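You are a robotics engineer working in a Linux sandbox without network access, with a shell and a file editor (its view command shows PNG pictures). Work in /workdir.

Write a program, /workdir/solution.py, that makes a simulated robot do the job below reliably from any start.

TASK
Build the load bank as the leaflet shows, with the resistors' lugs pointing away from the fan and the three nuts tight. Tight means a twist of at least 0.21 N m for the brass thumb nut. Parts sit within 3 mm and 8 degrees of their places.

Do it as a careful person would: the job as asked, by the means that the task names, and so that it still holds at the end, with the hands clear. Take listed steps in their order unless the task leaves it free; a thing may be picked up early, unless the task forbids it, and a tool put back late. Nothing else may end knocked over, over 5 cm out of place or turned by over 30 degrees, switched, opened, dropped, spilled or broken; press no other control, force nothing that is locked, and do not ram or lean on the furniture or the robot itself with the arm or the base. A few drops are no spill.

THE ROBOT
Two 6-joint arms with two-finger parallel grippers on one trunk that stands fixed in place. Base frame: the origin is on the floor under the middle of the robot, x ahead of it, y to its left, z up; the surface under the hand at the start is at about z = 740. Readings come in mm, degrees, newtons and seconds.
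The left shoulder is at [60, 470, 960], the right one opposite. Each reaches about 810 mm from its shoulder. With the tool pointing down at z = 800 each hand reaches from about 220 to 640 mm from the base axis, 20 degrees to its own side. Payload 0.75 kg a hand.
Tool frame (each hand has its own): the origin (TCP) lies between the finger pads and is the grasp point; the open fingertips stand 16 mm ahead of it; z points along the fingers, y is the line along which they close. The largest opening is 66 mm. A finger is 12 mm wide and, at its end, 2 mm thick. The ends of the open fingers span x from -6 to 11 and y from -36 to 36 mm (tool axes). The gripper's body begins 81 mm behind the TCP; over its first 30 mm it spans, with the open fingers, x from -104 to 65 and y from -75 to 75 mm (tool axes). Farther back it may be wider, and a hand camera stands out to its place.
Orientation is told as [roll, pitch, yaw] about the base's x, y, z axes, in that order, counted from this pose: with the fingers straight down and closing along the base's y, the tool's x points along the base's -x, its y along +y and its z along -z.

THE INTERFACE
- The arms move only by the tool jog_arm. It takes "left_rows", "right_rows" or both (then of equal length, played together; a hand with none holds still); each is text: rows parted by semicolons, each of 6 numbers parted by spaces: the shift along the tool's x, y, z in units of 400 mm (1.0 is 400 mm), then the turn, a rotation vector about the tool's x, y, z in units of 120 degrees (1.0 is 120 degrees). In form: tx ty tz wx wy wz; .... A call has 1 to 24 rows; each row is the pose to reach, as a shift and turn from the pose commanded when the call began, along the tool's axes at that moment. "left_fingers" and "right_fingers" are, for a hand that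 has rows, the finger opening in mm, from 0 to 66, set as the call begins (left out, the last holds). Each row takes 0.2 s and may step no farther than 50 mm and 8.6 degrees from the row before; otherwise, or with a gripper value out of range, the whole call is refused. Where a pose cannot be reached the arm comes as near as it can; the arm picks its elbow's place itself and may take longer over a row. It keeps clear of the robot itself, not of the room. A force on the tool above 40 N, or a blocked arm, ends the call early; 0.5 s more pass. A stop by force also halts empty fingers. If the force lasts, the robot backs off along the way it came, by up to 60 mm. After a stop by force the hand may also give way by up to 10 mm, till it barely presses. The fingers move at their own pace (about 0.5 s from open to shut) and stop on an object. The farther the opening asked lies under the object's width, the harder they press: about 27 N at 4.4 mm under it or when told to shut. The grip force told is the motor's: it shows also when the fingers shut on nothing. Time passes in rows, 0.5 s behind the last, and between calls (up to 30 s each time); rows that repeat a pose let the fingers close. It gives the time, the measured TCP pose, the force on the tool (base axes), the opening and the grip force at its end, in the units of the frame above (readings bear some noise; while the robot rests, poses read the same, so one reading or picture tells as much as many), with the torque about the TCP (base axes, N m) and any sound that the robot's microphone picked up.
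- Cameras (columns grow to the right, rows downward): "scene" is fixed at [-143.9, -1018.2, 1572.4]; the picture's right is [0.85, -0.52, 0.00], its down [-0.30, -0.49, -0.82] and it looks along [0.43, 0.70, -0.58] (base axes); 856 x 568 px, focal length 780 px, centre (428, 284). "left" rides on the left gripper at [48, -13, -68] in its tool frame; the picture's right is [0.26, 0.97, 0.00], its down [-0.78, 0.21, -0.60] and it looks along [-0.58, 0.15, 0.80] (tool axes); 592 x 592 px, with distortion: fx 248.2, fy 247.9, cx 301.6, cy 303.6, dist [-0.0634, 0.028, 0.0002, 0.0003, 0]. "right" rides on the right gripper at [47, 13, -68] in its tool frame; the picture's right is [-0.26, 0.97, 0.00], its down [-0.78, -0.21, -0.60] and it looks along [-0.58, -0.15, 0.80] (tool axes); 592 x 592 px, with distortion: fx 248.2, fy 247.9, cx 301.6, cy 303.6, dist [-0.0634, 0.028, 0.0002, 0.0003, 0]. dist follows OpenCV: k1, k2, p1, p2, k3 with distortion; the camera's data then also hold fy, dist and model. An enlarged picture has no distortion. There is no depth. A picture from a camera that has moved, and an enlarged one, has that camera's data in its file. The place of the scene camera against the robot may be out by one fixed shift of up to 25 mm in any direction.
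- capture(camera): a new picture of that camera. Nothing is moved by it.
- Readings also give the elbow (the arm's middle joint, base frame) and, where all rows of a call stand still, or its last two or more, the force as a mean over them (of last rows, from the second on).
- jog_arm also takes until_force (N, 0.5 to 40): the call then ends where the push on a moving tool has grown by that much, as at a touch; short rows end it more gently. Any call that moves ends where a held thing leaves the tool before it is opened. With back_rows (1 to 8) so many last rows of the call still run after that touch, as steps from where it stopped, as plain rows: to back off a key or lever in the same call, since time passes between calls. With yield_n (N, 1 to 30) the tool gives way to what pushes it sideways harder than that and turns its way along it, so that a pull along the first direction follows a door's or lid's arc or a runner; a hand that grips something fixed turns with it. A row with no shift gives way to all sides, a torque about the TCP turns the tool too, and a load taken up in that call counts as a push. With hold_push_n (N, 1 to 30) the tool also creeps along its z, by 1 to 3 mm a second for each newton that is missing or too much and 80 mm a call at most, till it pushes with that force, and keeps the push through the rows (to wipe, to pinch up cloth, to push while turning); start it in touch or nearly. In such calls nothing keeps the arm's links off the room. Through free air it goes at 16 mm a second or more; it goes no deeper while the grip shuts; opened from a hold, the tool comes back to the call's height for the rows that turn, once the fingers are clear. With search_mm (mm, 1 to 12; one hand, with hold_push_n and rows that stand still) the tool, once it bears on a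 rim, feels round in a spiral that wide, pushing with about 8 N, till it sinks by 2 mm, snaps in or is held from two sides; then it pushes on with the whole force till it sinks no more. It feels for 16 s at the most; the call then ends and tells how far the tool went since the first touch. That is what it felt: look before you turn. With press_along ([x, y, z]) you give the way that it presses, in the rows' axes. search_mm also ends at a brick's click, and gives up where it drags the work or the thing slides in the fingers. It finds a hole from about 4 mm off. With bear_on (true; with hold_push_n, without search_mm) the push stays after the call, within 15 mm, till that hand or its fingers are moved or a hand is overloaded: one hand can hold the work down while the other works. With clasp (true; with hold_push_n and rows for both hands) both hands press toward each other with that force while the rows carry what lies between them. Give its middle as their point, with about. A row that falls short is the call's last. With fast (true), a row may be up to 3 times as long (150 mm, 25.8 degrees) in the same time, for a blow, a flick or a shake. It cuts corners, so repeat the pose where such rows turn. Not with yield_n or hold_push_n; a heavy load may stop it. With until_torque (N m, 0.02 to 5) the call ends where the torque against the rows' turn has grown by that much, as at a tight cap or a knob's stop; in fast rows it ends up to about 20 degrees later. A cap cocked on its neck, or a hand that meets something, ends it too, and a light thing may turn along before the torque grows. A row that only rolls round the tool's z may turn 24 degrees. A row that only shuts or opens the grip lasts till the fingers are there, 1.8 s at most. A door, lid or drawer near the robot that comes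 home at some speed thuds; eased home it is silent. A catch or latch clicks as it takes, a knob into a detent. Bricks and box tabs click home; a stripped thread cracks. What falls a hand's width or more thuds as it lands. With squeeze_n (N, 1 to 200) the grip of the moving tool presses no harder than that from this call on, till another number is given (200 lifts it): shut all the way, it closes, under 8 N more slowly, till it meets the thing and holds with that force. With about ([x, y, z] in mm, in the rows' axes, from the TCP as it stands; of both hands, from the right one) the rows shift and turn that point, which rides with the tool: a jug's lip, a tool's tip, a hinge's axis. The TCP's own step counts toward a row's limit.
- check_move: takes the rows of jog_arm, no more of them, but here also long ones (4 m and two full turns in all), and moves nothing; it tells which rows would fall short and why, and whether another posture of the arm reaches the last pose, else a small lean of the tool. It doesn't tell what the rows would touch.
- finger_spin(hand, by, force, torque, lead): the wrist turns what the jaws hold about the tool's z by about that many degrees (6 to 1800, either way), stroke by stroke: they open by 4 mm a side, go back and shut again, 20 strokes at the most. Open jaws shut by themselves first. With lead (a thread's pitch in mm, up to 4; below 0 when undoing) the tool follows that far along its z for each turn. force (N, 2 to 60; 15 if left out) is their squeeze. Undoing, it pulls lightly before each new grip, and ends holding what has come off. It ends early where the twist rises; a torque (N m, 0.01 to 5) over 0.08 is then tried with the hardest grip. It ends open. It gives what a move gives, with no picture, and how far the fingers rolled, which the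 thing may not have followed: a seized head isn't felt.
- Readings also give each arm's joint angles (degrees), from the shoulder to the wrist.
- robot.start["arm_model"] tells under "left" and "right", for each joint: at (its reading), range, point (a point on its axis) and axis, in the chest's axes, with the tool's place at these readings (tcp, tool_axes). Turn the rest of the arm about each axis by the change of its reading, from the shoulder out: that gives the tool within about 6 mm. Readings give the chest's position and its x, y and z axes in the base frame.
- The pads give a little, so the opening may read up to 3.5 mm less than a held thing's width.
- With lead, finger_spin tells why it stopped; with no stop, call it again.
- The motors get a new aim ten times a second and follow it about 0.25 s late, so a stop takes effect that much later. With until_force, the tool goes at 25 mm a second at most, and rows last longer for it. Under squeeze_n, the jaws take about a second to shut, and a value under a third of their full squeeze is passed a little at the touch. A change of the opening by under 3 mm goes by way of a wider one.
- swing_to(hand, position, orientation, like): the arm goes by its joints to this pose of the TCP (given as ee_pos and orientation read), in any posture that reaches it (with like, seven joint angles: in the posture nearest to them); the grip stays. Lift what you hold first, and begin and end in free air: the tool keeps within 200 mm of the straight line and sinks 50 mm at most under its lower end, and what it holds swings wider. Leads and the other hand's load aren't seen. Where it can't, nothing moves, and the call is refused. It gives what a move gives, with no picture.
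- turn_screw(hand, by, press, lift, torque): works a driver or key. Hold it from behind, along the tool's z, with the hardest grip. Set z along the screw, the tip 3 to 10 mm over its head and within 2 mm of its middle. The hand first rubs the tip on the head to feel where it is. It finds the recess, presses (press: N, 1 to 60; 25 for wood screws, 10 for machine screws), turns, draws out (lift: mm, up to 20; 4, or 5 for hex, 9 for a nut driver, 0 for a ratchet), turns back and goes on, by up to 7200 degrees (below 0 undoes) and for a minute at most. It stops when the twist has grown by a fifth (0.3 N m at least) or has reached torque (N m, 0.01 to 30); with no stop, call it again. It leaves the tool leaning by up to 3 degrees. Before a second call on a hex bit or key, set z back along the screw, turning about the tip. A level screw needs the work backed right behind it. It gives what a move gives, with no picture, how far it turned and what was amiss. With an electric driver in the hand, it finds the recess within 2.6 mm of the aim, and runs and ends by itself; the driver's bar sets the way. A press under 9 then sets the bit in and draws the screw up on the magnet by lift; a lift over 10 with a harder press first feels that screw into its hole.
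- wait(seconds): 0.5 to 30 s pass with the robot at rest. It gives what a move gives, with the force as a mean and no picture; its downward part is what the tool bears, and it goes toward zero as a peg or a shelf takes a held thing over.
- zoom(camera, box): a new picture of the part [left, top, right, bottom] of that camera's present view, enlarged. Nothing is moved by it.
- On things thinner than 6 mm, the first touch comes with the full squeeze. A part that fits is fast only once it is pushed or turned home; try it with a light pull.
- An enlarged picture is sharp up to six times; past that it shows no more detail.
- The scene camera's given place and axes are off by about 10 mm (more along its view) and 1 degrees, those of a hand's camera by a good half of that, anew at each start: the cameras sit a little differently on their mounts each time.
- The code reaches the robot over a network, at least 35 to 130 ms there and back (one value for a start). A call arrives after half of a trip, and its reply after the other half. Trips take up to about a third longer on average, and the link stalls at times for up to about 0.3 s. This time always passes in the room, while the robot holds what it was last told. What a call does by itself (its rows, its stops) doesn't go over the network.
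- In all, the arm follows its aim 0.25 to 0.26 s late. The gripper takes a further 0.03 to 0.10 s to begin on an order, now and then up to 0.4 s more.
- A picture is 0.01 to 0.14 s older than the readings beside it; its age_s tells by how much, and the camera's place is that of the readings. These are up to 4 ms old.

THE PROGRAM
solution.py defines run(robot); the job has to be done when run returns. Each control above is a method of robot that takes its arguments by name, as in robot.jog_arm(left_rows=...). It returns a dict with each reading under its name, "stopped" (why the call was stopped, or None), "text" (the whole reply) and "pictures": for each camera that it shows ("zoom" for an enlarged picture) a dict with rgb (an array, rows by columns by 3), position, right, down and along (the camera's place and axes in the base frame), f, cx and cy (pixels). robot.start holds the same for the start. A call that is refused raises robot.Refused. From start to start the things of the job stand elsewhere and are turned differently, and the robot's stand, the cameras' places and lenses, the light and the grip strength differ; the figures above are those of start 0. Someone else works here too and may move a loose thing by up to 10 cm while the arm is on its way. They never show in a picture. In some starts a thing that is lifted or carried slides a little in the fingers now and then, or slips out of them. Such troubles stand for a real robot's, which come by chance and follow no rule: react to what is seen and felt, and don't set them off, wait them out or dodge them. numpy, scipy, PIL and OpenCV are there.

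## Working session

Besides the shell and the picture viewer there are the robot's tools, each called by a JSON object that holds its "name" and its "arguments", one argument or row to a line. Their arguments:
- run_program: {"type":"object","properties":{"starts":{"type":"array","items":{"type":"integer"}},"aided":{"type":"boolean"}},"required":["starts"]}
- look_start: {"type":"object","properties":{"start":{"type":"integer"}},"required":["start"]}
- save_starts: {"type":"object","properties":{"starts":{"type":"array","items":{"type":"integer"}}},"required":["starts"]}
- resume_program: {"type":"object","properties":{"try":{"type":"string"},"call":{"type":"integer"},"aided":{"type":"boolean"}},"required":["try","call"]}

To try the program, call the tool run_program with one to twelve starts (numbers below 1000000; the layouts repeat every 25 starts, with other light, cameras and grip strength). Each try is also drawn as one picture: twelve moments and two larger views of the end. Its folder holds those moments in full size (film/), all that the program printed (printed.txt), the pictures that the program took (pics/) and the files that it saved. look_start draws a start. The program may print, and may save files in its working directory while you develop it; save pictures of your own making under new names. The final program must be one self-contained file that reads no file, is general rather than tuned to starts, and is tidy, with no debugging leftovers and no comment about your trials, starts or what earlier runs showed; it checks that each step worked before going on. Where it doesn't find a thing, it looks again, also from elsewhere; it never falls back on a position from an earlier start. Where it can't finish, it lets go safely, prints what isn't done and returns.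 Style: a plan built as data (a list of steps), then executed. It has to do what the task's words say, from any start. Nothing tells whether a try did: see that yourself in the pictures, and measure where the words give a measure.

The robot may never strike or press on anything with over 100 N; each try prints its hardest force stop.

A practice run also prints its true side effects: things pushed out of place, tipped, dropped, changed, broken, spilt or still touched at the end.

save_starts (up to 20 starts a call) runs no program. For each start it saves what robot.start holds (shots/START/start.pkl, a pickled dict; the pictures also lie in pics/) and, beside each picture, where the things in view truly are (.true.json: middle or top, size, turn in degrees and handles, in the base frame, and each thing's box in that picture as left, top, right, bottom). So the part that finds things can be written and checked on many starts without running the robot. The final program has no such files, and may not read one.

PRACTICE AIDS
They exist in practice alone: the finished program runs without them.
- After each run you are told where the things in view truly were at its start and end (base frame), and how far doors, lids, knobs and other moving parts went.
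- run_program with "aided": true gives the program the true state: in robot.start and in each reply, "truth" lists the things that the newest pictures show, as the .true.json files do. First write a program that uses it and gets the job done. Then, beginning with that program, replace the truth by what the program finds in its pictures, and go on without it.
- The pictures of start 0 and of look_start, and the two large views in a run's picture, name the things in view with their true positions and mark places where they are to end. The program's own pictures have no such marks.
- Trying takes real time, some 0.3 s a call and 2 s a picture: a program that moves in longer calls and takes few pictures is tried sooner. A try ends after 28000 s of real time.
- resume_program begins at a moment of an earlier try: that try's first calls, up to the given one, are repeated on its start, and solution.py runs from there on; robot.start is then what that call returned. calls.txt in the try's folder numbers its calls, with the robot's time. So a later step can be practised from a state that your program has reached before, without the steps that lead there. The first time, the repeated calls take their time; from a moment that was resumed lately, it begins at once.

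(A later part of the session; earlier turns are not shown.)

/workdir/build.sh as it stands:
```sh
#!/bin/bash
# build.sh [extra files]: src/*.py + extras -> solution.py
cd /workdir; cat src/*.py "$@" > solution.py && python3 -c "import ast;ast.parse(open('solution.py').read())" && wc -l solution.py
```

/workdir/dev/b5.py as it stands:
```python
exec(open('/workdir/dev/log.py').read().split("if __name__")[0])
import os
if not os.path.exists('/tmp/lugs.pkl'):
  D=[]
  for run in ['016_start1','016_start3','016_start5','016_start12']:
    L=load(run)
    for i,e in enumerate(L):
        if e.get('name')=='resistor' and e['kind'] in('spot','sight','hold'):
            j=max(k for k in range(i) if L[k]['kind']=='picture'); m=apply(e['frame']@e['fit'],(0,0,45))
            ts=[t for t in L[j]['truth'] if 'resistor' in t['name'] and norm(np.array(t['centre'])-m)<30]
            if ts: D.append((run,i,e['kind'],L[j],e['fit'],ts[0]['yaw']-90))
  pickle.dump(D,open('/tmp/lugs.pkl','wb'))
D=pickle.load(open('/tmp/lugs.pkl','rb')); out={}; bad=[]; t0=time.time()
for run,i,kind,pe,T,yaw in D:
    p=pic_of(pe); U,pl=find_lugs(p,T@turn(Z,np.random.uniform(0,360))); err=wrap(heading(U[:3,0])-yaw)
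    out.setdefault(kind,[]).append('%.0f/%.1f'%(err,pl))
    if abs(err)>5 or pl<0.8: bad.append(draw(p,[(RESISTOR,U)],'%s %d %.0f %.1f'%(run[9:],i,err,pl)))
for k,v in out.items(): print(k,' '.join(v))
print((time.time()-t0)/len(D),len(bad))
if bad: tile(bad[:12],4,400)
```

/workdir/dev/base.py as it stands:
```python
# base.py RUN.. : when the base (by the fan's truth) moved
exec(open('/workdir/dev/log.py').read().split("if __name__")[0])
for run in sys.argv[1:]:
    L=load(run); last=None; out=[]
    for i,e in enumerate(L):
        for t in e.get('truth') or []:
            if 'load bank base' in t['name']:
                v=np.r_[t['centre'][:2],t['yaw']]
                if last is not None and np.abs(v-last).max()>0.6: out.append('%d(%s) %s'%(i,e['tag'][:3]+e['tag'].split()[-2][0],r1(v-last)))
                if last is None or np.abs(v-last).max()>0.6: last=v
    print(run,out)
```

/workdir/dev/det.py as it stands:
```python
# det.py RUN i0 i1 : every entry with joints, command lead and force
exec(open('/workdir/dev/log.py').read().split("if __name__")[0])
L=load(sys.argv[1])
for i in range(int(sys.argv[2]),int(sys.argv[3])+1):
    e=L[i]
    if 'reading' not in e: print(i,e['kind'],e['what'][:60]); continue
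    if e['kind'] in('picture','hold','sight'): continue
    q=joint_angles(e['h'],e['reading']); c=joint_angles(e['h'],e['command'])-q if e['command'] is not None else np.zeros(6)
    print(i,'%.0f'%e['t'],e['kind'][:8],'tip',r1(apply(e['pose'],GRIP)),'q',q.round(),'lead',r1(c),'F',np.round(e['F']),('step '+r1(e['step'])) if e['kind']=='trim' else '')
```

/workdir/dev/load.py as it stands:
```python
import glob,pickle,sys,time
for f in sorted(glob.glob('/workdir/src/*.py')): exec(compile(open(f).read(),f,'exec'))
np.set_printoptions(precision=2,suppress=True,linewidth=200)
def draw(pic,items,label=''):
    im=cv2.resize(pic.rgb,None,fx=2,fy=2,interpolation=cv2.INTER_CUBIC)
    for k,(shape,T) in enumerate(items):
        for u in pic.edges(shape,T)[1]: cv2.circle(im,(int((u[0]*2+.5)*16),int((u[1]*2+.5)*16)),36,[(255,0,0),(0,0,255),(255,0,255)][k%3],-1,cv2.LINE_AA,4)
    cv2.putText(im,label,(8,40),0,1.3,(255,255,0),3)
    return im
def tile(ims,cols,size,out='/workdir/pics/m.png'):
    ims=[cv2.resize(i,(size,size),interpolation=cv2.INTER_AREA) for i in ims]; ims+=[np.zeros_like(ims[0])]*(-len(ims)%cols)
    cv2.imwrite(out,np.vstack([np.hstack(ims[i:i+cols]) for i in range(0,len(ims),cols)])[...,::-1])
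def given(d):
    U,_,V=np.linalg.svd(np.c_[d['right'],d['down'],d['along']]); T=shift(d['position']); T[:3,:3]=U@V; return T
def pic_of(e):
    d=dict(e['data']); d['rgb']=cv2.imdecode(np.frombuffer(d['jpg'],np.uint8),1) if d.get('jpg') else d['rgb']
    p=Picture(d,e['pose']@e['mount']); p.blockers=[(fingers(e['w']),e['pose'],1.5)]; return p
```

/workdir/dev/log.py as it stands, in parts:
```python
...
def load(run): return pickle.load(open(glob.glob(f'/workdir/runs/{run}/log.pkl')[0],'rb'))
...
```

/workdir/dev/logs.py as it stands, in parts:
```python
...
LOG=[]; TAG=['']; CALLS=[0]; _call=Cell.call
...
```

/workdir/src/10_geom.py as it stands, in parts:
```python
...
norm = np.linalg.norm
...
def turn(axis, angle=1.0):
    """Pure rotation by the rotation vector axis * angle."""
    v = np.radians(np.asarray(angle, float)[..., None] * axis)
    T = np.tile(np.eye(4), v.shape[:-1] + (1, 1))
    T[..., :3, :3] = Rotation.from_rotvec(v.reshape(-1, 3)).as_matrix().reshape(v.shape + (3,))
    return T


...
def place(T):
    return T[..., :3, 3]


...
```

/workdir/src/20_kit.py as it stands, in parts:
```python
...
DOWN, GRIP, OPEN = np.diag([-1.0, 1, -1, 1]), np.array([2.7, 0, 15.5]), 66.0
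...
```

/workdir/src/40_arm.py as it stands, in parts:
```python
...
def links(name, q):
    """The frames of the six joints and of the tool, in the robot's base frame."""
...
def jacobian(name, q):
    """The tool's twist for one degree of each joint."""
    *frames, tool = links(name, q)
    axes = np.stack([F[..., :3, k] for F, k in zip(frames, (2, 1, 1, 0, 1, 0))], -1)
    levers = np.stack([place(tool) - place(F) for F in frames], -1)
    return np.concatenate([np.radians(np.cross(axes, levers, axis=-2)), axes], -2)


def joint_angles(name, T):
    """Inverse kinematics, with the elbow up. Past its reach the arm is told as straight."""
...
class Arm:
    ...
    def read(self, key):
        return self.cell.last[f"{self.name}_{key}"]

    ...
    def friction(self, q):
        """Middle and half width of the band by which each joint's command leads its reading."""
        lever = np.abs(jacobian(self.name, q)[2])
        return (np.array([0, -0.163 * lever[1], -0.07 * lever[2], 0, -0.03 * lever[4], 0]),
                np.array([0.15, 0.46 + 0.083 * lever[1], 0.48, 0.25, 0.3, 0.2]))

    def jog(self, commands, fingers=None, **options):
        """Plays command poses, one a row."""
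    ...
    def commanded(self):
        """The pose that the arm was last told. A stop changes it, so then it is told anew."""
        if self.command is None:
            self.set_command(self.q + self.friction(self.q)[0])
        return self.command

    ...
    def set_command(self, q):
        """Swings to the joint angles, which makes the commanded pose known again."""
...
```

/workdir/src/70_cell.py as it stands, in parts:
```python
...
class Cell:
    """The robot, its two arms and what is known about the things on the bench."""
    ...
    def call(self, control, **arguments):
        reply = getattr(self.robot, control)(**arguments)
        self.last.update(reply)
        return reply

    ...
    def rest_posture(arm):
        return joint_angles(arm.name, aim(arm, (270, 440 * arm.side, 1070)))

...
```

View /workdir/pics/m.png

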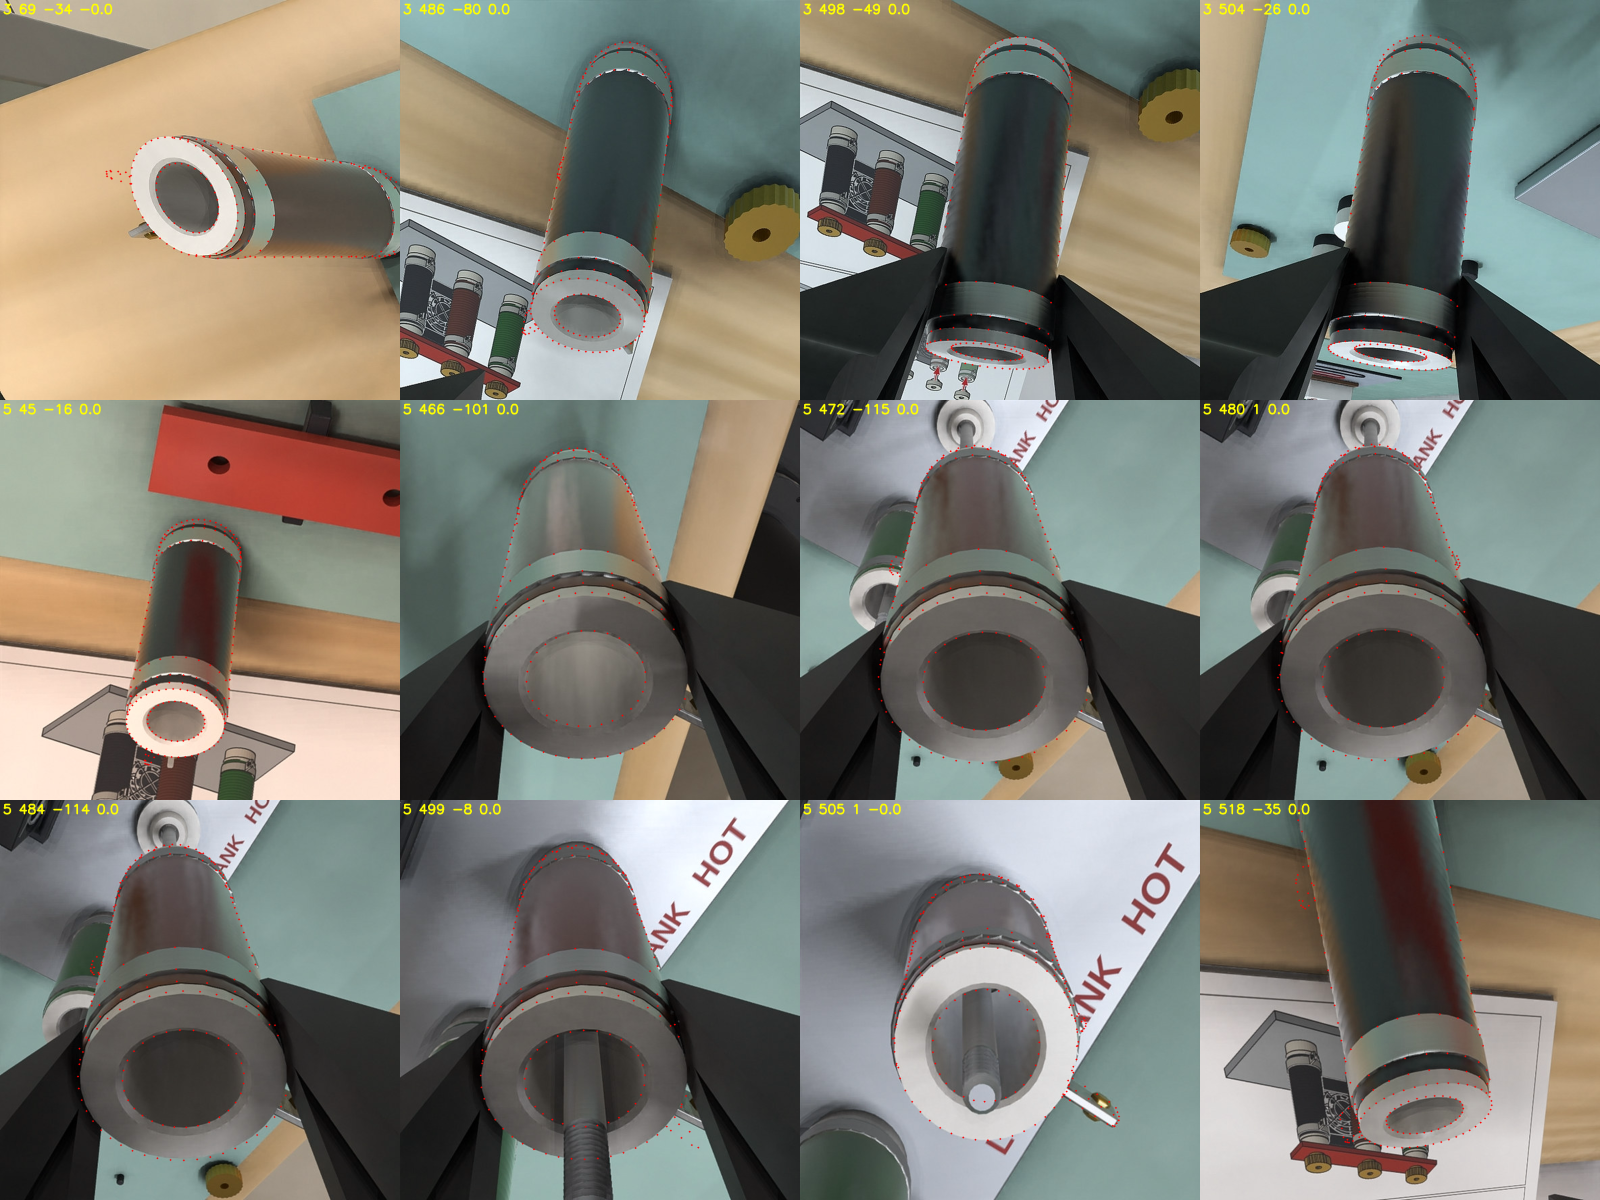

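```bash
cd /workdir; cat > dev/b7.py <<'E'
exec(open('/workdir/dev/log.py').read().split("if __name__")[0])
rows=[]
for run in ['016_start1','016_start3','016_start5','016_start12']:
    for e in load(run):
        if e['kind'] in('follow','trim') and e['command'] is not None:
            q=joint_angles(e['h'],e['reading']); c=joint_angles(e['h'],e['command']); J=jacobian(e['h'],q)
            tau=(J[:3].T@e['F'])*180/np.pi/1000+J[3:].T@e['M']; lever=np.abs(J[2])
            rows.append(np.r_[q,c-q,tau,lever,norm(e['F'])])
R=np.array(rows); q,lead,tau,lev=(R[:,6*k:6*k+6] for k in range(4)); F=R[:,-1]
for k in range(6):
    A=np.c_[lead[:,k],lev[:,k],np.ones(len(R))]; w=np.ones(len(R))
    for _ in range(5): x=np.linalg.lstsq(A*w[:,None],tau[:,k]*w,rcond=None)[0]; r=tau[:,k]-A@x; w=1/(1+(r/(2*r.std()))**2)
    print(k,np.round(x,3),'tau sd %.2f resid %.2f'%(tau[:,k].std(),1.48*np.median(np.abs(r))),'p1,p99',np.percentile(tau[:,k],(1,10,90,99)))
for lo,hi in((20,30),(30,35),(35,40),(40,45),(45,50),(50,55),(55,60),(60,70),(70,150)):
    m=(q[:,2]>lo)&(q[:,2]<=hi); print(lo,hi,m.sum(),np.percentile(F[m],(50,90,99,100)).round())
E
python3 dev/b7.py; python3 dev/det.py 016_start3 950 962;python3 dev/det.py 016_start3 976 983; python3 dev/log.py 016_start12 event; 
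```

```text
0 [-0.9   0.   -0.04] tau sd 0.71 resid 0.43 p1,p99 [-2.29 -0.68  0.64  2.15]
1 [-1.17 -0.07 -0.95] tau sd 2.59 resid 2.42 p1,p99 [-6.33 -3.01  3.69  5.7 ]
2 [-3.83 -0.03 -1.7 ] tau sd 3.66 resid 3.19 p1,p99 [-7.34 -4.69  4.96  7.11]
3 [-0.16  0.01 -0.01] tau sd 0.22 resid 0.16 p1,p99 [-0.56 -0.23  0.25  0.65]
4 [-0.22  0.26 -0.57] tau sd 2.75 resid 2.36 p1,p99 [-6.58 -3.56  3.64  6.11]
5 [-0.04  0.   -0.  ] tau sd 0.08 resid 0.04 p1,p99 [-0.34 -0.07  0.05  0.09]
20 30 75 [18. 30. 33. 33.]
30 35 117 [19. 34. 38. 39.]
35 40 337 [17. 33. 37. 38.]
40 45 199 [15. 32. 37. 38.]
45 50 204 [11. 28. 35. 36.]
50 55 129 [11. 25. 33. 34.]
55 60 276 [ 9. 23. 30. 30.]
60 70 187 [ 9. 22. 27. 27.]
70 150 824 [ 9. 16. 21. 24.]
950 795 trim tip -24.6 64.3 131.9 q [ -50.   53.   37.    2.   87. -165.] lead -0.0 -1.6 -0.7 -0.0 0.3 -0.4 F [-2.  3. -2.] step 0.0 0.0 0.2 0.0 0.0 -0.9
951 797 trim tip -22.0 61.5 140.3 q [ -50.   53.   35.    2.   88. -165.] lead -0.0 -1.7 0.2 -0.0 -0.5 -0.0 F [-15.  18.  -6.] step 0.0 0.0 -0.6 0.0 0.0 0.0
952 798 trim tip -23.0 62.9 132.9 q [ -50.   53.   37.    2.   87. -165.] lead -0.0 -1.6 -0.5 -0.0 0.2 -0.1 F [-0.  1. -2.] step 0.0 0.0 1.0 0.0 -0.5 0.0
953 799 trim tip -23.3 62.6 134.9 q [ -50.   53.   36.    2.   87. -165.] lead 0.0 -3.2 -0.0 0.0 -0.4 0.2 F [ 16. -20.  -0.] step 0.0 -0.2 0.0 0.0 0.0 0.3
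954 800 nut grip tip -23.2 61.3 139.2 q [ -50.   53.   37.    2.   87. -164.] lead 0.1 -2.6 -0.3 0.1 -0.0 -0.1 F [ 8. -8.  0.] 
955 event stopped in row 1 (left hand): the held thing left the tool; 
956 event stopped (left hand): the held thing left the tool; the comma
957 812 follow tip -21.8 70.2 166.7 q [-50.  53.  31.   2.  93.  88.] lead -0.1 -0.0 -2.7 0.0 1.2 0.2 F [-19.  22.  -6.] 
958 812 travel tip -21.8 70.2 166.7 q [-50.  53.  31.   2.  93.  88.] lead -0.1 -0.0 -2.7 0.0 1.2 0.2 F [-19.  22.  -6.] 
959 816 follow tip -28.0 65.3 156.4 q [-50.  52.  35.   2.  89. -48.] lead 0.2 -2.8 -0.8 -0.1 0.3 -0.2 F [ 20. -24.   3.] 
961 816 register tip -28.0 65.3 156.4 q [-50.  52.  35.   2.  89. -48.] lead 0.2 -2.8 -0.8 -0.1 0.3 -0.2 F [ 20. -24.   3.] 
976 831 plunge tip -22.0 61.7 133.9 q [ -49.   54.   34.    1.   87. -160.] lead -0.0 -0.4 -0.0 0.1 -0.3 -0.0 F [-10.  11.   5.] 
977 839 stroke tip -21.3 68.0 129.7 q [-49.  55.  34.   1.  87.  68.] lead -0.1 -0.7 -0.2 0.0 -0.1 0.8 F [-5.  6.  4.] 
980 event stopped in row 3 (left hand): the force on the tool passed i
981 846 follow tip -42.0 67.4 149.4 q [-50.  57.  25.   0.  98. -42.] lead -0.0 -1.2 0.7 0.0 -0.8 -0.1 F [-19.  23.  -5.] 
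982 846 travel tip -42.0 67.4 149.4 q [-50.  57.  25.   0.  98. -42.] lead -0.0 -1.2 0.7 0.0 -0.8 -0.1 F [-19.  23.  -5.] 
983 851 follow tip -15.6 61.2 161.6 q [ -49.   53.   32.    2.   89. -164.] lead 0.1 -2.7 -0.3 0.3 0.1 -0.2 F [ 24. -27.   4.] 
## nut tight on the left rod
1421 1179 - event what=stopped in row 1 (right hand): the force on the tool passed its limit at 40 N (the readings are from after the stop); the commanded pose is now the measured one|
```

```bash
cd /workdir; cat > dev/e12.py <<'E'

import pickle
def run(robot):
    c=Cell(robot); LOG=[]
    for a in c.arms: a.set_command(c.rest_posture(a))
    a=c.arms[0]
    def rec(tag,**k): LOG.append(dict(tag=tag,t=c.last['clock'],j=a.read('joint angles'),pos=a.read('ee_pos'),ori=a.read('orientation'),q=a.q,c=joint_angles(a.name,a.command),F=a.read('force'),M=a.read('wrist_torque'),**k))
    def guard(f,*x,**k):
        try: f(*x,**k)
        except Stopped: a.commanded()
    for el in (36,46,56,80):
        q=np.array([35,62-el*.42,el,0,90+12-el*.58-2,0.]); q[4]=167-q[1]-q[2]
        guard(a.sweep,q); rec('go',el=el)
        guard(a.trim,np.zeros(6)); rec('centre',el=el)
        for k in range(6): guard(a.jog,[a.command]*2); rec('still',el=el)
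        for k in range(6): guard(a.trim,np.zeros(6)); rec('recentre',el=el)
        for k in range(6): guard(a.roll,70*(-1)**k); rec('roll',el=el)
        for k in range(4): guard(a.roll,150*(1,-1,-1,1)[k]); rec('bigroll',el=el)
        for j,s in ((2,.4),(1,.3),(4,.3)):
            for k in range(8):
                st=np.zeros(6); st[j]=s*(1,1,-1,-1)[k%4]; guard(a.trim,st); rec('trim%d'%j,el=el,step=st)
        for k in range(8):
            st=np.zeros(6); st[2]=.4*(1,1,-1,-1)[k%4]; m,h=a.friction(a.q); a.set_command(a.q+m+np.sign(st)*h+st); rec('swing2',el=el,step=st)
    pickle.dump(LOG,open('log.pkl','wb'))
E
./build.sh dev/e12.py
```

```text
2335 solution.py
```

{"name": "run_program", "arguments": {
  "starts": [1],
  "aided": true
}}

```text
start 1: the program ran to its end; ended at 276 s after 226 calls; force stops 0; side effects: none; picture: runs/017_start1/film.png
truly, at the start (base frame, mm): ceramic bush middle [302.0, -48.0, 748.0], turned -77.0 degrees; ceramic bush middle [395.0, -270.0, 758.0], turned 180.0 degrees; green resistor middle [467.0, 264.0, 793.0], turned -54.0 degrees; ceramic bush middle [402.0, 65.0, 756.0], turned 110.0 degrees; ceramic bush middle [395.0, -330.0, 758.0], turned 180.0 degrees; brown resistor middle [563.0, -403.0, 793.0], turned 140.0 degrees; ceramic bush middle [387.0, 298.0, 756.0], turned 150.0 degrees; ceramic bush middle [395.0, -390.0, 758.0], turned 180.0 degrees; black resistor middle [495.0, 71.0, 793.0], turned -50.0 degrees; red tie bar middle [595.0, 160.0, 763.0], turned -90.0 degrees; cooling fan middle [619.0, -67.0, 778.0], turned -93.0 degrees; brass thumb nut middle [377.0, -173.0, 755.0], turned -168.0 degrees; brass thumb nut middle [300.0, -266.0, 747.0], turned -29.0 degrees; brass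 thumb nut middle [472.0, -261.0, 755.0], turned -101.0 degrees; load bank kit board middle [495.0, -90.0, 750.0], turned -90.0 degrees; load bank base middle [520.0, -90.0, 818.0], turned -90.0 degrees
truly, at the end (base frame, mm): ceramic bush middle [302.0, -48.0, 748.0], turned -77.0 degrees; ceramic bush middle [395.0, -270.0, 758.0], turned 180.0 degrees; green resistor middle [467.0, 264.0, 793.0], turned -54.0 degrees; ceramic bush middle [402.0, 65.0, 756.0], turned 110.0 degrees; ceramic bush middle [395.0, -330.0, 758.0], turned 180.0 degrees; brown resistor middle [563.0, -403.0, 793.0], turned 140.0 degrees; ceramic bush middle [387.0, 298.0, 756.0], turned 150.0 degrees; ceramic bush middle [395.0, -390.0, 758.0], turned 180.0 degrees; black resistor middle [495.0, 71.0, 793.0], turned -50.0 degrees; red tie bar middle [595.0, 160.0, 763.0], turned -90.0 degrees; cooling fan middle [619.0, -67.0, 778.0], turned -93.0 degrees; brass thumb nut middle [377.0, -173.0, 755.0], turned -168.0 degrees; brass thumb nut middle [300.0, -266.0, 747.0], turned -29.0 degrees; brass thumb nut middle [472.0, -261.0, 755.0], turned -101.0 degrees; load bank base middle [520.0, -90.0, 818.0], turned -90.0 degrees; load bank kit board middle [495.0, -90.0, 750.0], turned -90.0 degrees
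```

```bash
cd /workdir; cat > dev/b8.py <<'E'
exec(open('/workdir/dev/load.py').read())
L=pickle.load(open('runs/017_start1/log.pkl','rb')); print(L[3]['j'],L[3]['q'],L[3]['pos'],L[3]['ori'])
import itertools
for (el,tag),g in itertools.groupby(range(1,len(L)),key=lambda i:(L[i]['el'],L[i]['tag'])):
    if tag in('go',) or el==56: continue
    g=list(g); J=lambda i:np.array(L[i]['j'])[[0,1,3,4,5,6]]
    d=np.array([J(i)-J(i-1) for i in g]); f=lambda v:' '.join('%d'%round(10*x) for x in v)
    print(el,tag,'| sh',f(d[:,1]),'| el',f(d[:,2]),'| wr',f(d[:,4]),'| z',f([L[i]['pos'][2]-L[i-1]['pos'][2] for i in g]))
for el in (36,46,56,80):
    D=np.array([np.array(e['j'])[[0,1,3,4,5,6]]-e['q'] for e in L if e['el']==el]); print(el,'j-q',D.mean(0),D.std(0))
E
python3 dev/b8.py
```

```text
[35.1, 46.8, 0.0, 37.4, -0.3, 83.3, -0.1] [35.1  46.68 37.62 -0.38 83.2  -0.05] [552.6, -125.4, 957.0] [-0.4, -12.5, 35.2]
36 centre | sh 5 | el 6 | wr -4 | z -77
36 still | sh -1 0 0 0 -1 0 | el 0 0 0 0 0 -1 | wr 0 0 0 0 1 0 | z 3 0 3 4 3 4
36 recentre | sh -1 0 0 -1 0 -1 | el -5 -5 -4 -4 -4 -2 | wr 5 7 2 5 2 4 | z 42 28 20 25 23 24
36 roll | sh 1 0 0 0 -1 0 | el 8 -1 0 -1 -9 8 | wr -10 3 -3 2 5 -1 | z -49 5 -2 3 54 -44
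36 bigroll | sh 0 -1 1 -1 | el 1 -1 2 -5 | wr -3 1 -2 4 | z 4 11 -17 34
36 trim2 | sh 2 2 -2 0 1 1 -1 0 | el 16 14 -4 -1 10 13 -5 -10 | wr -6 -5 -2 -3 -4 -4 -2 0 | z -116 -93 38 18 -76 -80 39 66
36 trim1 | sh 5 7 -1 -2 2 4 -1 -1 | el -2 -4 -2 -1 0 0 -7 -2 | wr 3 3 4 1 -2 1 6 3 | z -49 -45 16 18 -10 -46 49 22
36 trim4 | sh -4 0 0 -1 0 0 1 -1 | el 3 6 -2 0 -3 -1 -3 0 | wr 3 2 -3 -3 8 8 -5 -3 | z 22 -34 7 11 10 9 15 10
36 swing2 | sh 1 0 0 0 1 0 -1 -1 | el 5 12 -5 -7 11 4 -3 -6 | wr -1 -3 0 -2 -4 1 1 2 | z -36 -72 32 44 -77 -25 27 45
46 centre | sh -1 | el 2 | wr 0 | z -4
46 still | sh 0 0 -1 0 0 0 | el 0 0 -1 0 0 0 | wr 0 0 0 0 0 0 | z 3 2 3 2 2 3
46 recentre | sh 0 0 0 0 0 0 | el -1 0 0 0 0 0 | wr 1 0 0 0 0 0 | z 1 1 1 1 1 1
46 roll | sh 0 0 0 0 -1 0 | el 3 1 -1 0 2 -2 | wr 1 -3 1 -3 -1 2 | z -11 -3 2 2 -13 19
46 bigroll | sh 0 -1 1 -1 | el 1 1 0 -1 | wr -1 3 -3 3 | z -5 -5 3 10
46 trim2 | sh 1 0 -1 0 1 0 -1 0 | el 10 19 -4 -3 9 8 -2 -8 | wr -2 -7 0 -2 -3 -3 0 2 | z -63 -120 33 16 -52 -50 22 46
46 trim1 | sh 3 0 -1 -4 0 3 -4 -5 | el 0 2 0 -1 3 1 0 1 | wr -2 -3 3 0 -3 -1 0 0 | z -22 -13 9 45 -14 -37 41 46
46 trim4 | sh 0 0 0 0 0 0 0 0 | el 2 4 -1 0 0 7 1 0 | wr 5 3 -2 -3 4 -1 -5 -2 | z -17 -25 10 6 -8 -40 -2 3
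46 swing2 | sh 0 0 0 -1 1 0 -1 0 | el 5 6 -2 -7 4 8 -4 -8 | wr 0 -1 -1 2 1 -1 0 5 | z -30 -41 16 48 -31 -50 31 50
80 centre | sh -1 | el 2 | wr -3 | z -6
80 still | sh 0 0 0 0 0 0 | el 0 0 -1 0 0 0 | wr 0 1 0 0 0 0 | z 3 2 0 2 2 1
80 recentre | sh 0 -1 0 0 0 0 | el 0 -1 0 -1 1 0 | wr 0 1 2 0 0 0 | z 3 2 2 4 0 1
80 roll | sh 0 0 0 -1 0 0 | el 0 0 0 0 0 0 | wr -3 3 1 -1 0 1 | z -1 0 1 4 0 0
80 bigroll | sh 0 0 0 0 | el -1 0 0 0 | wr 0 0 -1 0 | z 3 2 6 0
80 trim2 | sh 0 0 -1 0 0 0 0 0 | el 4 2 -5 -5 6 6 -9 -4 | wr 0 3 1 2 0 -3 4 -1 | z -24 -13 30 25 -32 -30 53 22
80 trim1 | sh 2 3 -4 -4 2 2 -5 -4 | el 0 0 0 -1 1 0 0 -1 | wr 0 -2 1 0 -1 -1 1 1 | z -19 -26 37 36 -17 -15 41 42
80 trim4 | sh 0 0 0 0 0 -1 0 0 | el 0 0 0 0 0 0 0 -1 | wr 2 2 -4 -2 4 3 -4 -2 | z -3 -1 5 5 -1 -1 6 3
80 swing2 | sh 0 0 0 0 0 0 0 -1 | el 3 6 -8 -4 2 6 -8 -6 | wr -1 -1 4 0 -1 0 3 1 | z -14 -34 46 23 -15 -31 48 38
36 j-q [ 0.    0.15 -0.23  0.01  0.11 -0.05] [0.02 0.07 0.12 0.04 0.09 0.04]
46 j-q [-0.    0.12 -0.17 -0.    0.08 -0.04] [0.03 0.06 0.08 0.03 0.07 0.05]
56 j-q [ 0.01  0.12 -0.18 -0.01  0.09 -0.05] [0.01 0.05 0.08 0.05 0.07 0.05]
80 j-q [ 0.01  0.1  -0.14 -0.01  0.08 -0.05] [0.04 0.04 0.06 0.06 0.06 0.06]
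```

```bash
cd /workdir; cat > dev/e13.py <<'E'

import pickle
def run(robot):
    c=Cell(robot); LOG=[]
    for a in c.arms: a.set_command(c.rest_posture(a))
    a=c.arms[0]
    def rec(tag,**k): LOG.append(dict(tag=tag,t=c.last['clock'],j=a.read('joint angles'),pos=a.read('ee_pos'),ori=a.read('orientation'),q=a.q,c=joint_angles(a.name,a.command),F=a.read('force'),M=a.read('wrist_torque'),**k))
    def guard(f,*x,**k):
        try: f(*x,**k)
        except Stopped: a.commanded()
    def aimq(st):
        m,h=a.friction(a.q); return a.q+m+np.sign(st)*h+st
    def slow(st,n):
        c0=joint_angles(a.name,a.command); a.jog(links(a.name,c0+np.outer(np.arange(1,n+1)/n,aimq(st)-c0))[-1])
    def swing(q):
        T=links(a.name,q)[-1]; angles=Rotation.from_matrix((T@DOWN)[:3,:3]).as_euler("xyz",degrees=True)
        c.call("swing_to",hand=a.name,position=place(T).tolist(),orientation=angles.tolist(),like=[float(x) for x in np.insert(q,2,0)]); a.command=T
    for el in (40,56):
        q=np.array([35,62-el*.42,el,0,0,0.]); q[4]=167-q[1]-q[2]
        guard(a.sweep,q); rec('go',el=el)
        for name,f in (('slow',lambda st:slow(st,10)),('swing',lambda st:swing(aimq(st))),('one',lambda st:slow(st,1))):
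            for j,s in ((2,.4),(1,.3),(4,.3)):
                guard(f,np.zeros(6)); rec('go',el=el)
                for k in range(12):
                    st=np.zeros(6); st[j]=s*(1,1,-1,-1)[k%4]; guard(f,st); rec('%s%d'%(name,j),el=el,step=st)
        guard(slow,np.zeros(6),10); rec('go',el=el)
        for k in range(8): guard(a.jog,a.command@turn(Z,np.arange(1,11)*7.*(-1)**k)); rec('slowroll',el=el)
        for k in range(8): guard(a.roll,70*(-1)**k); rec('roll',el=el)
        c0=joint_angles(a.name,a.command)
        for r in (35,-35)*4+(160,-160)*3: c0[5]=r; swing(c0); rec('swingroll',el=el)
    pickle.dump(LOG,open('log.pkl','wb'))
E
./build.sh dev/e13.py
```

```text
2342 solution.py
```

{"name": "run_program", "arguments": {
  "starts": [1],
  "aided": true
}}

```text
start 1: the program ran to its end; ended at 492 s after 300 calls; force stops 0; side effects: none; picture: runs/018_start1/film.png
truly, at the start (base frame, mm): ceramic bush middle [302.0, -48.0, 748.0], turned -77.0 degrees; ceramic bush middle [395.0, -270.0, 758.0], turned 180.0 degrees; green resistor middle [467.0, 264.0, 793.0], turned -54.0 degrees; ceramic bush middle [402.0, 65.0, 756.0], turned 110.0 degrees; ceramic bush middle [395.0, -330.0, 758.0], turned 180.0 degrees; brown resistor middle [563.0, -403.0, 793.0], turned 140.0 degrees; ceramic bush middle [387.0, 298.0, 756.0], turned 150.0 degrees; ceramic bush middle [395.0, -390.0, 758.0], turned 180.0 degrees; black resistor middle [495.0, 71.0, 793.0], turned -50.0 degrees; red tie bar middle [595.0, 160.0, 763.0], turned -90.0 degrees; cooling fan middle [619.0, -67.0, 778.0], turned -93.0 degrees; brass thumb nut middle [377.0, -173.0, 755.0], turned -168.0 degrees; brass thumb nut middle [300.0, -266.0, 747.0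], turned -29.0 degrees; brass thumb nut middle [472.0, -261.0, 755.0], turned -101.0 degrees; load bank kit board middle [495.0, -90.0, 750.0], turned -90.0 degrees; load bank base middle [520.0, -90.0, 818.0], turned -90.0 degrees
truly, at the end (base frame, mm): ceramic bush middle [302.0, -48.0, 748.0], turned -77.0 degrees; ceramic bush middle [395.0, -270.0, 758.0], turned 180.0 degrees; green resistor middle [467.0, 264.0, 793.0], turned -54.0 degrees; ceramic bush middle [402.0, 65.0, 756.0], turned 110.0 degrees; ceramic bush middle [395.0, -330.0, 758.0], turned 180.0 degrees; brown resistor middle [563.0, -403.0, 793.0], turned 140.0 degrees; ceramic bush middle [387.0, 298.0, 756.0], turned 150.0 degrees; ceramic bush middle [395.0, -390.0, 758.0], turned 180.0 degrees; black resistor middle [495.0, 71.0, 793.0], turned -50.0 degrees; red tie bar middle [595.0, 160.0, 763.0], turned -90.0 degrees; cooling fan middle [619.0, -67.0, 778.0], turned -93.0 degrees; brass thumb nut middle [377.0, -173.0, 755.0], turned -168.0 degrees; brass thumb nut middle [300.0, -266.0, 747.0], turned -29.0 degrees; brass thumb nut middle [472.0, -261.0, 755.0], turned -101.0 degrees; load bank base middle [520.0, -90.0, 818.0], turned -90.0 degrees; load bank kit board middle [495.0, -90.0, 750.0], turned -90.0 degrees
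```

```bash
cd /workdir; cat > dev/b9.py <<'E'
exec(open('/workdir/dev/load.py').read())
L=pickle.load(open('runs/%s/log.pkl'%sys.argv[1],'rb'))
for (el,tag),g in itertools.groupby(range(1,len(L)),key=lambda i:(L[i]['el'],L[i]['tag'])):
    if tag in('go',): continue
    g=list(g); J=lambda i:np.array(L[i]['j'])[[0,1,3,4,5,6]]
    d=np.array([J(i)-J(i-1) for i in g]); st=np.array([L[i].get('step',np.zeros(6)) for i in g]); r=(d-st)
    dz=np.array([L[i]['pos'][2]-L[i-1]['pos'][2] for i in g]); zw=np.array([jacobian('right',L[i]['q'])[2]@s for i,s in zip(g,st)])
    k=np.argmax(np.abs(st[0])); 
    print(el,'%-9s'%tag,'t %.1f'%np.mean([L[i]['t']-L[i-1]['t'] for i in g]),'rms',np.sqrt((r[:,:5]**2).mean(0)),'z rms %.1f'%np.sqrt(((dz-zw)**2).mean()),'moved',' '.join('%d'%round(10*x) for x in (d[:,k] if st.any() else dz)))
E
python3 dev/b9.py 018_start1
```

```text
40 slow2     t 2.6 rms [0.04 0.1  0.55 0.1  0.33] z rms 3.9 moved 10 11 -9 -8 2 4 -13 -10 6 12 -10 -7
40 slow1     t 2.6 rms [0.   0.31 0.51 0.06 0.35] z rms 2.5 moved 7 4 -4 -3 0 4 0 -7 3 10 -1 -6
40 slow4     t 2.6 rms [0.03 0.09 0.37 0.11 0.35] z rms 2.5 moved 0 1 -5 -3 10 2 -2 -6 8 2 -5 -9
40 swing2    t 0.8 rms [0.   0.15 0.45 0.11 0.25] z rms 3.5 moved 11 5 -7 -6 11 5 -5 -10 11 4 -1 -10
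40 swing1    t 0.8 rms [0.03 0.16 0.19 0.06 0.21] z rms 1.7 moved 4 2 -5 -6 3 4 -4 -1 3 2 -6 -2
40 swing4    t 0.8 rms [0.06 0.08 0.2  0.12 0.33] z rms 1.1 moved 2 2 -7 -10 3 8 0 -4 6 7 -1 -3
40 one2      t 0.8 rms [0.03 0.11 0.63 0.08 0.33] z rms 4.4 moved 13 16 -3 -5 12 7 0 -5 7 16 -3 -5
40 one1      t 0.8 rms [0.04 0.29 0.3  0.04 0.29] z rms 2.1 moved 1 0 0 -5 0 1 -10 -4 1 1 -2 -5
40 one4      t 0.8 rms [0.   0.05 0.06 0.11 0.2 ] z rms 0.3 moved 4 0 -6 -2 7 4 -2 -2 4 5 -2 -4
40 slowroll  t 2.7 rms [0.   0.04 0.44 0.08 0.44] z rms 2.5 moved 39 6 -6 18 -4 -10 -30 47
40 roll      t 1.4 rms [0.   0.06 0.41 0.14 0.26] z rms 2.4 moved -19 3 17 -17 11 -26 -1 55
40 swingroll t 2.9 rms [0.   0.05 0.13 0.07 0.21] z rms 0.8 moved -23 -12 -1 1 -4 -2 2 4 2 6 -4 1 5 -9
56 slow2     t 2.6 rms [0.03 0.07 0.33 0.09 0.2 ] z rms 2.1 moved 5 8 -8 -9 10 7 -4 -7 5 4 -3 -8
56 slow1     t 2.6 rms [0.   0.16 0.19 0.1  0.22] z rms 1.7 moved 3 3 -2 -5 3 4 -3 -1 2 2 -7 -4
56 slow4     t 2.6 rms [0.03 0.05 0.23 0.1  0.35] z rms 1.2 moved 8 3 -4 -5 5 7 -6 -2 -3 8 -7 0
56 swing2    t 0.8 rms [0.   0.06 0.32 0.09 0.21] z rms 1.8 moved 7 4 -3 -7 8 8 -2 -9 3 8 -3 -9
56 swing1    t 0.8 rms [0.   0.12 0.06 0.05 0.13] z rms 1.1 moved 4 4 -3 -1 2 4 -1 -2 3 3 -1 -2
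56 swing4    t 0.8 rms [0.   0.03 0.08 0.06 0.17] z rms 0.4 moved 3 0 -2 0 2 2 0 -4 2 4 -2 -3
56 one2      t 0.8 rms [0.   0.06 0.35 0.06 0.22] z rms 2.0 moved 4 3 -6 -12 2 3 -2 -6 2 9 1 -7
56 one1      t 0.8 rms [0.   0.2  0.15 0.06 0.24] z rms 1.7 moved 0 1 -1 0 0 0 -3 -3 3 4 -3 -1
56 one4      t 0.8 rms [0.   0.03 0.22 0.07 0.26] z rms 1.3 moved 5 7 0 0 5 7 -1 0 4 4 -2 0
56 slowroll  t 2.6 rms [0.   0.06 0.15 0.12 0.22] z rms 0.9 moved 7 12 -17 9 -3 8 2 -2
56 roll      t 1.4 rms [0.   0.04 0.2  0.07 0.17] z rms 1.1 moved 1 -12 2 3 15 15 -17 1
56 swingroll t 2.9 rms [0.   0.07 0.13 0.11 0.24] z rms 0.7 moved 0 -14 0 2 -11 8 -1 -2 3 -1 5 -1 9 -12
```

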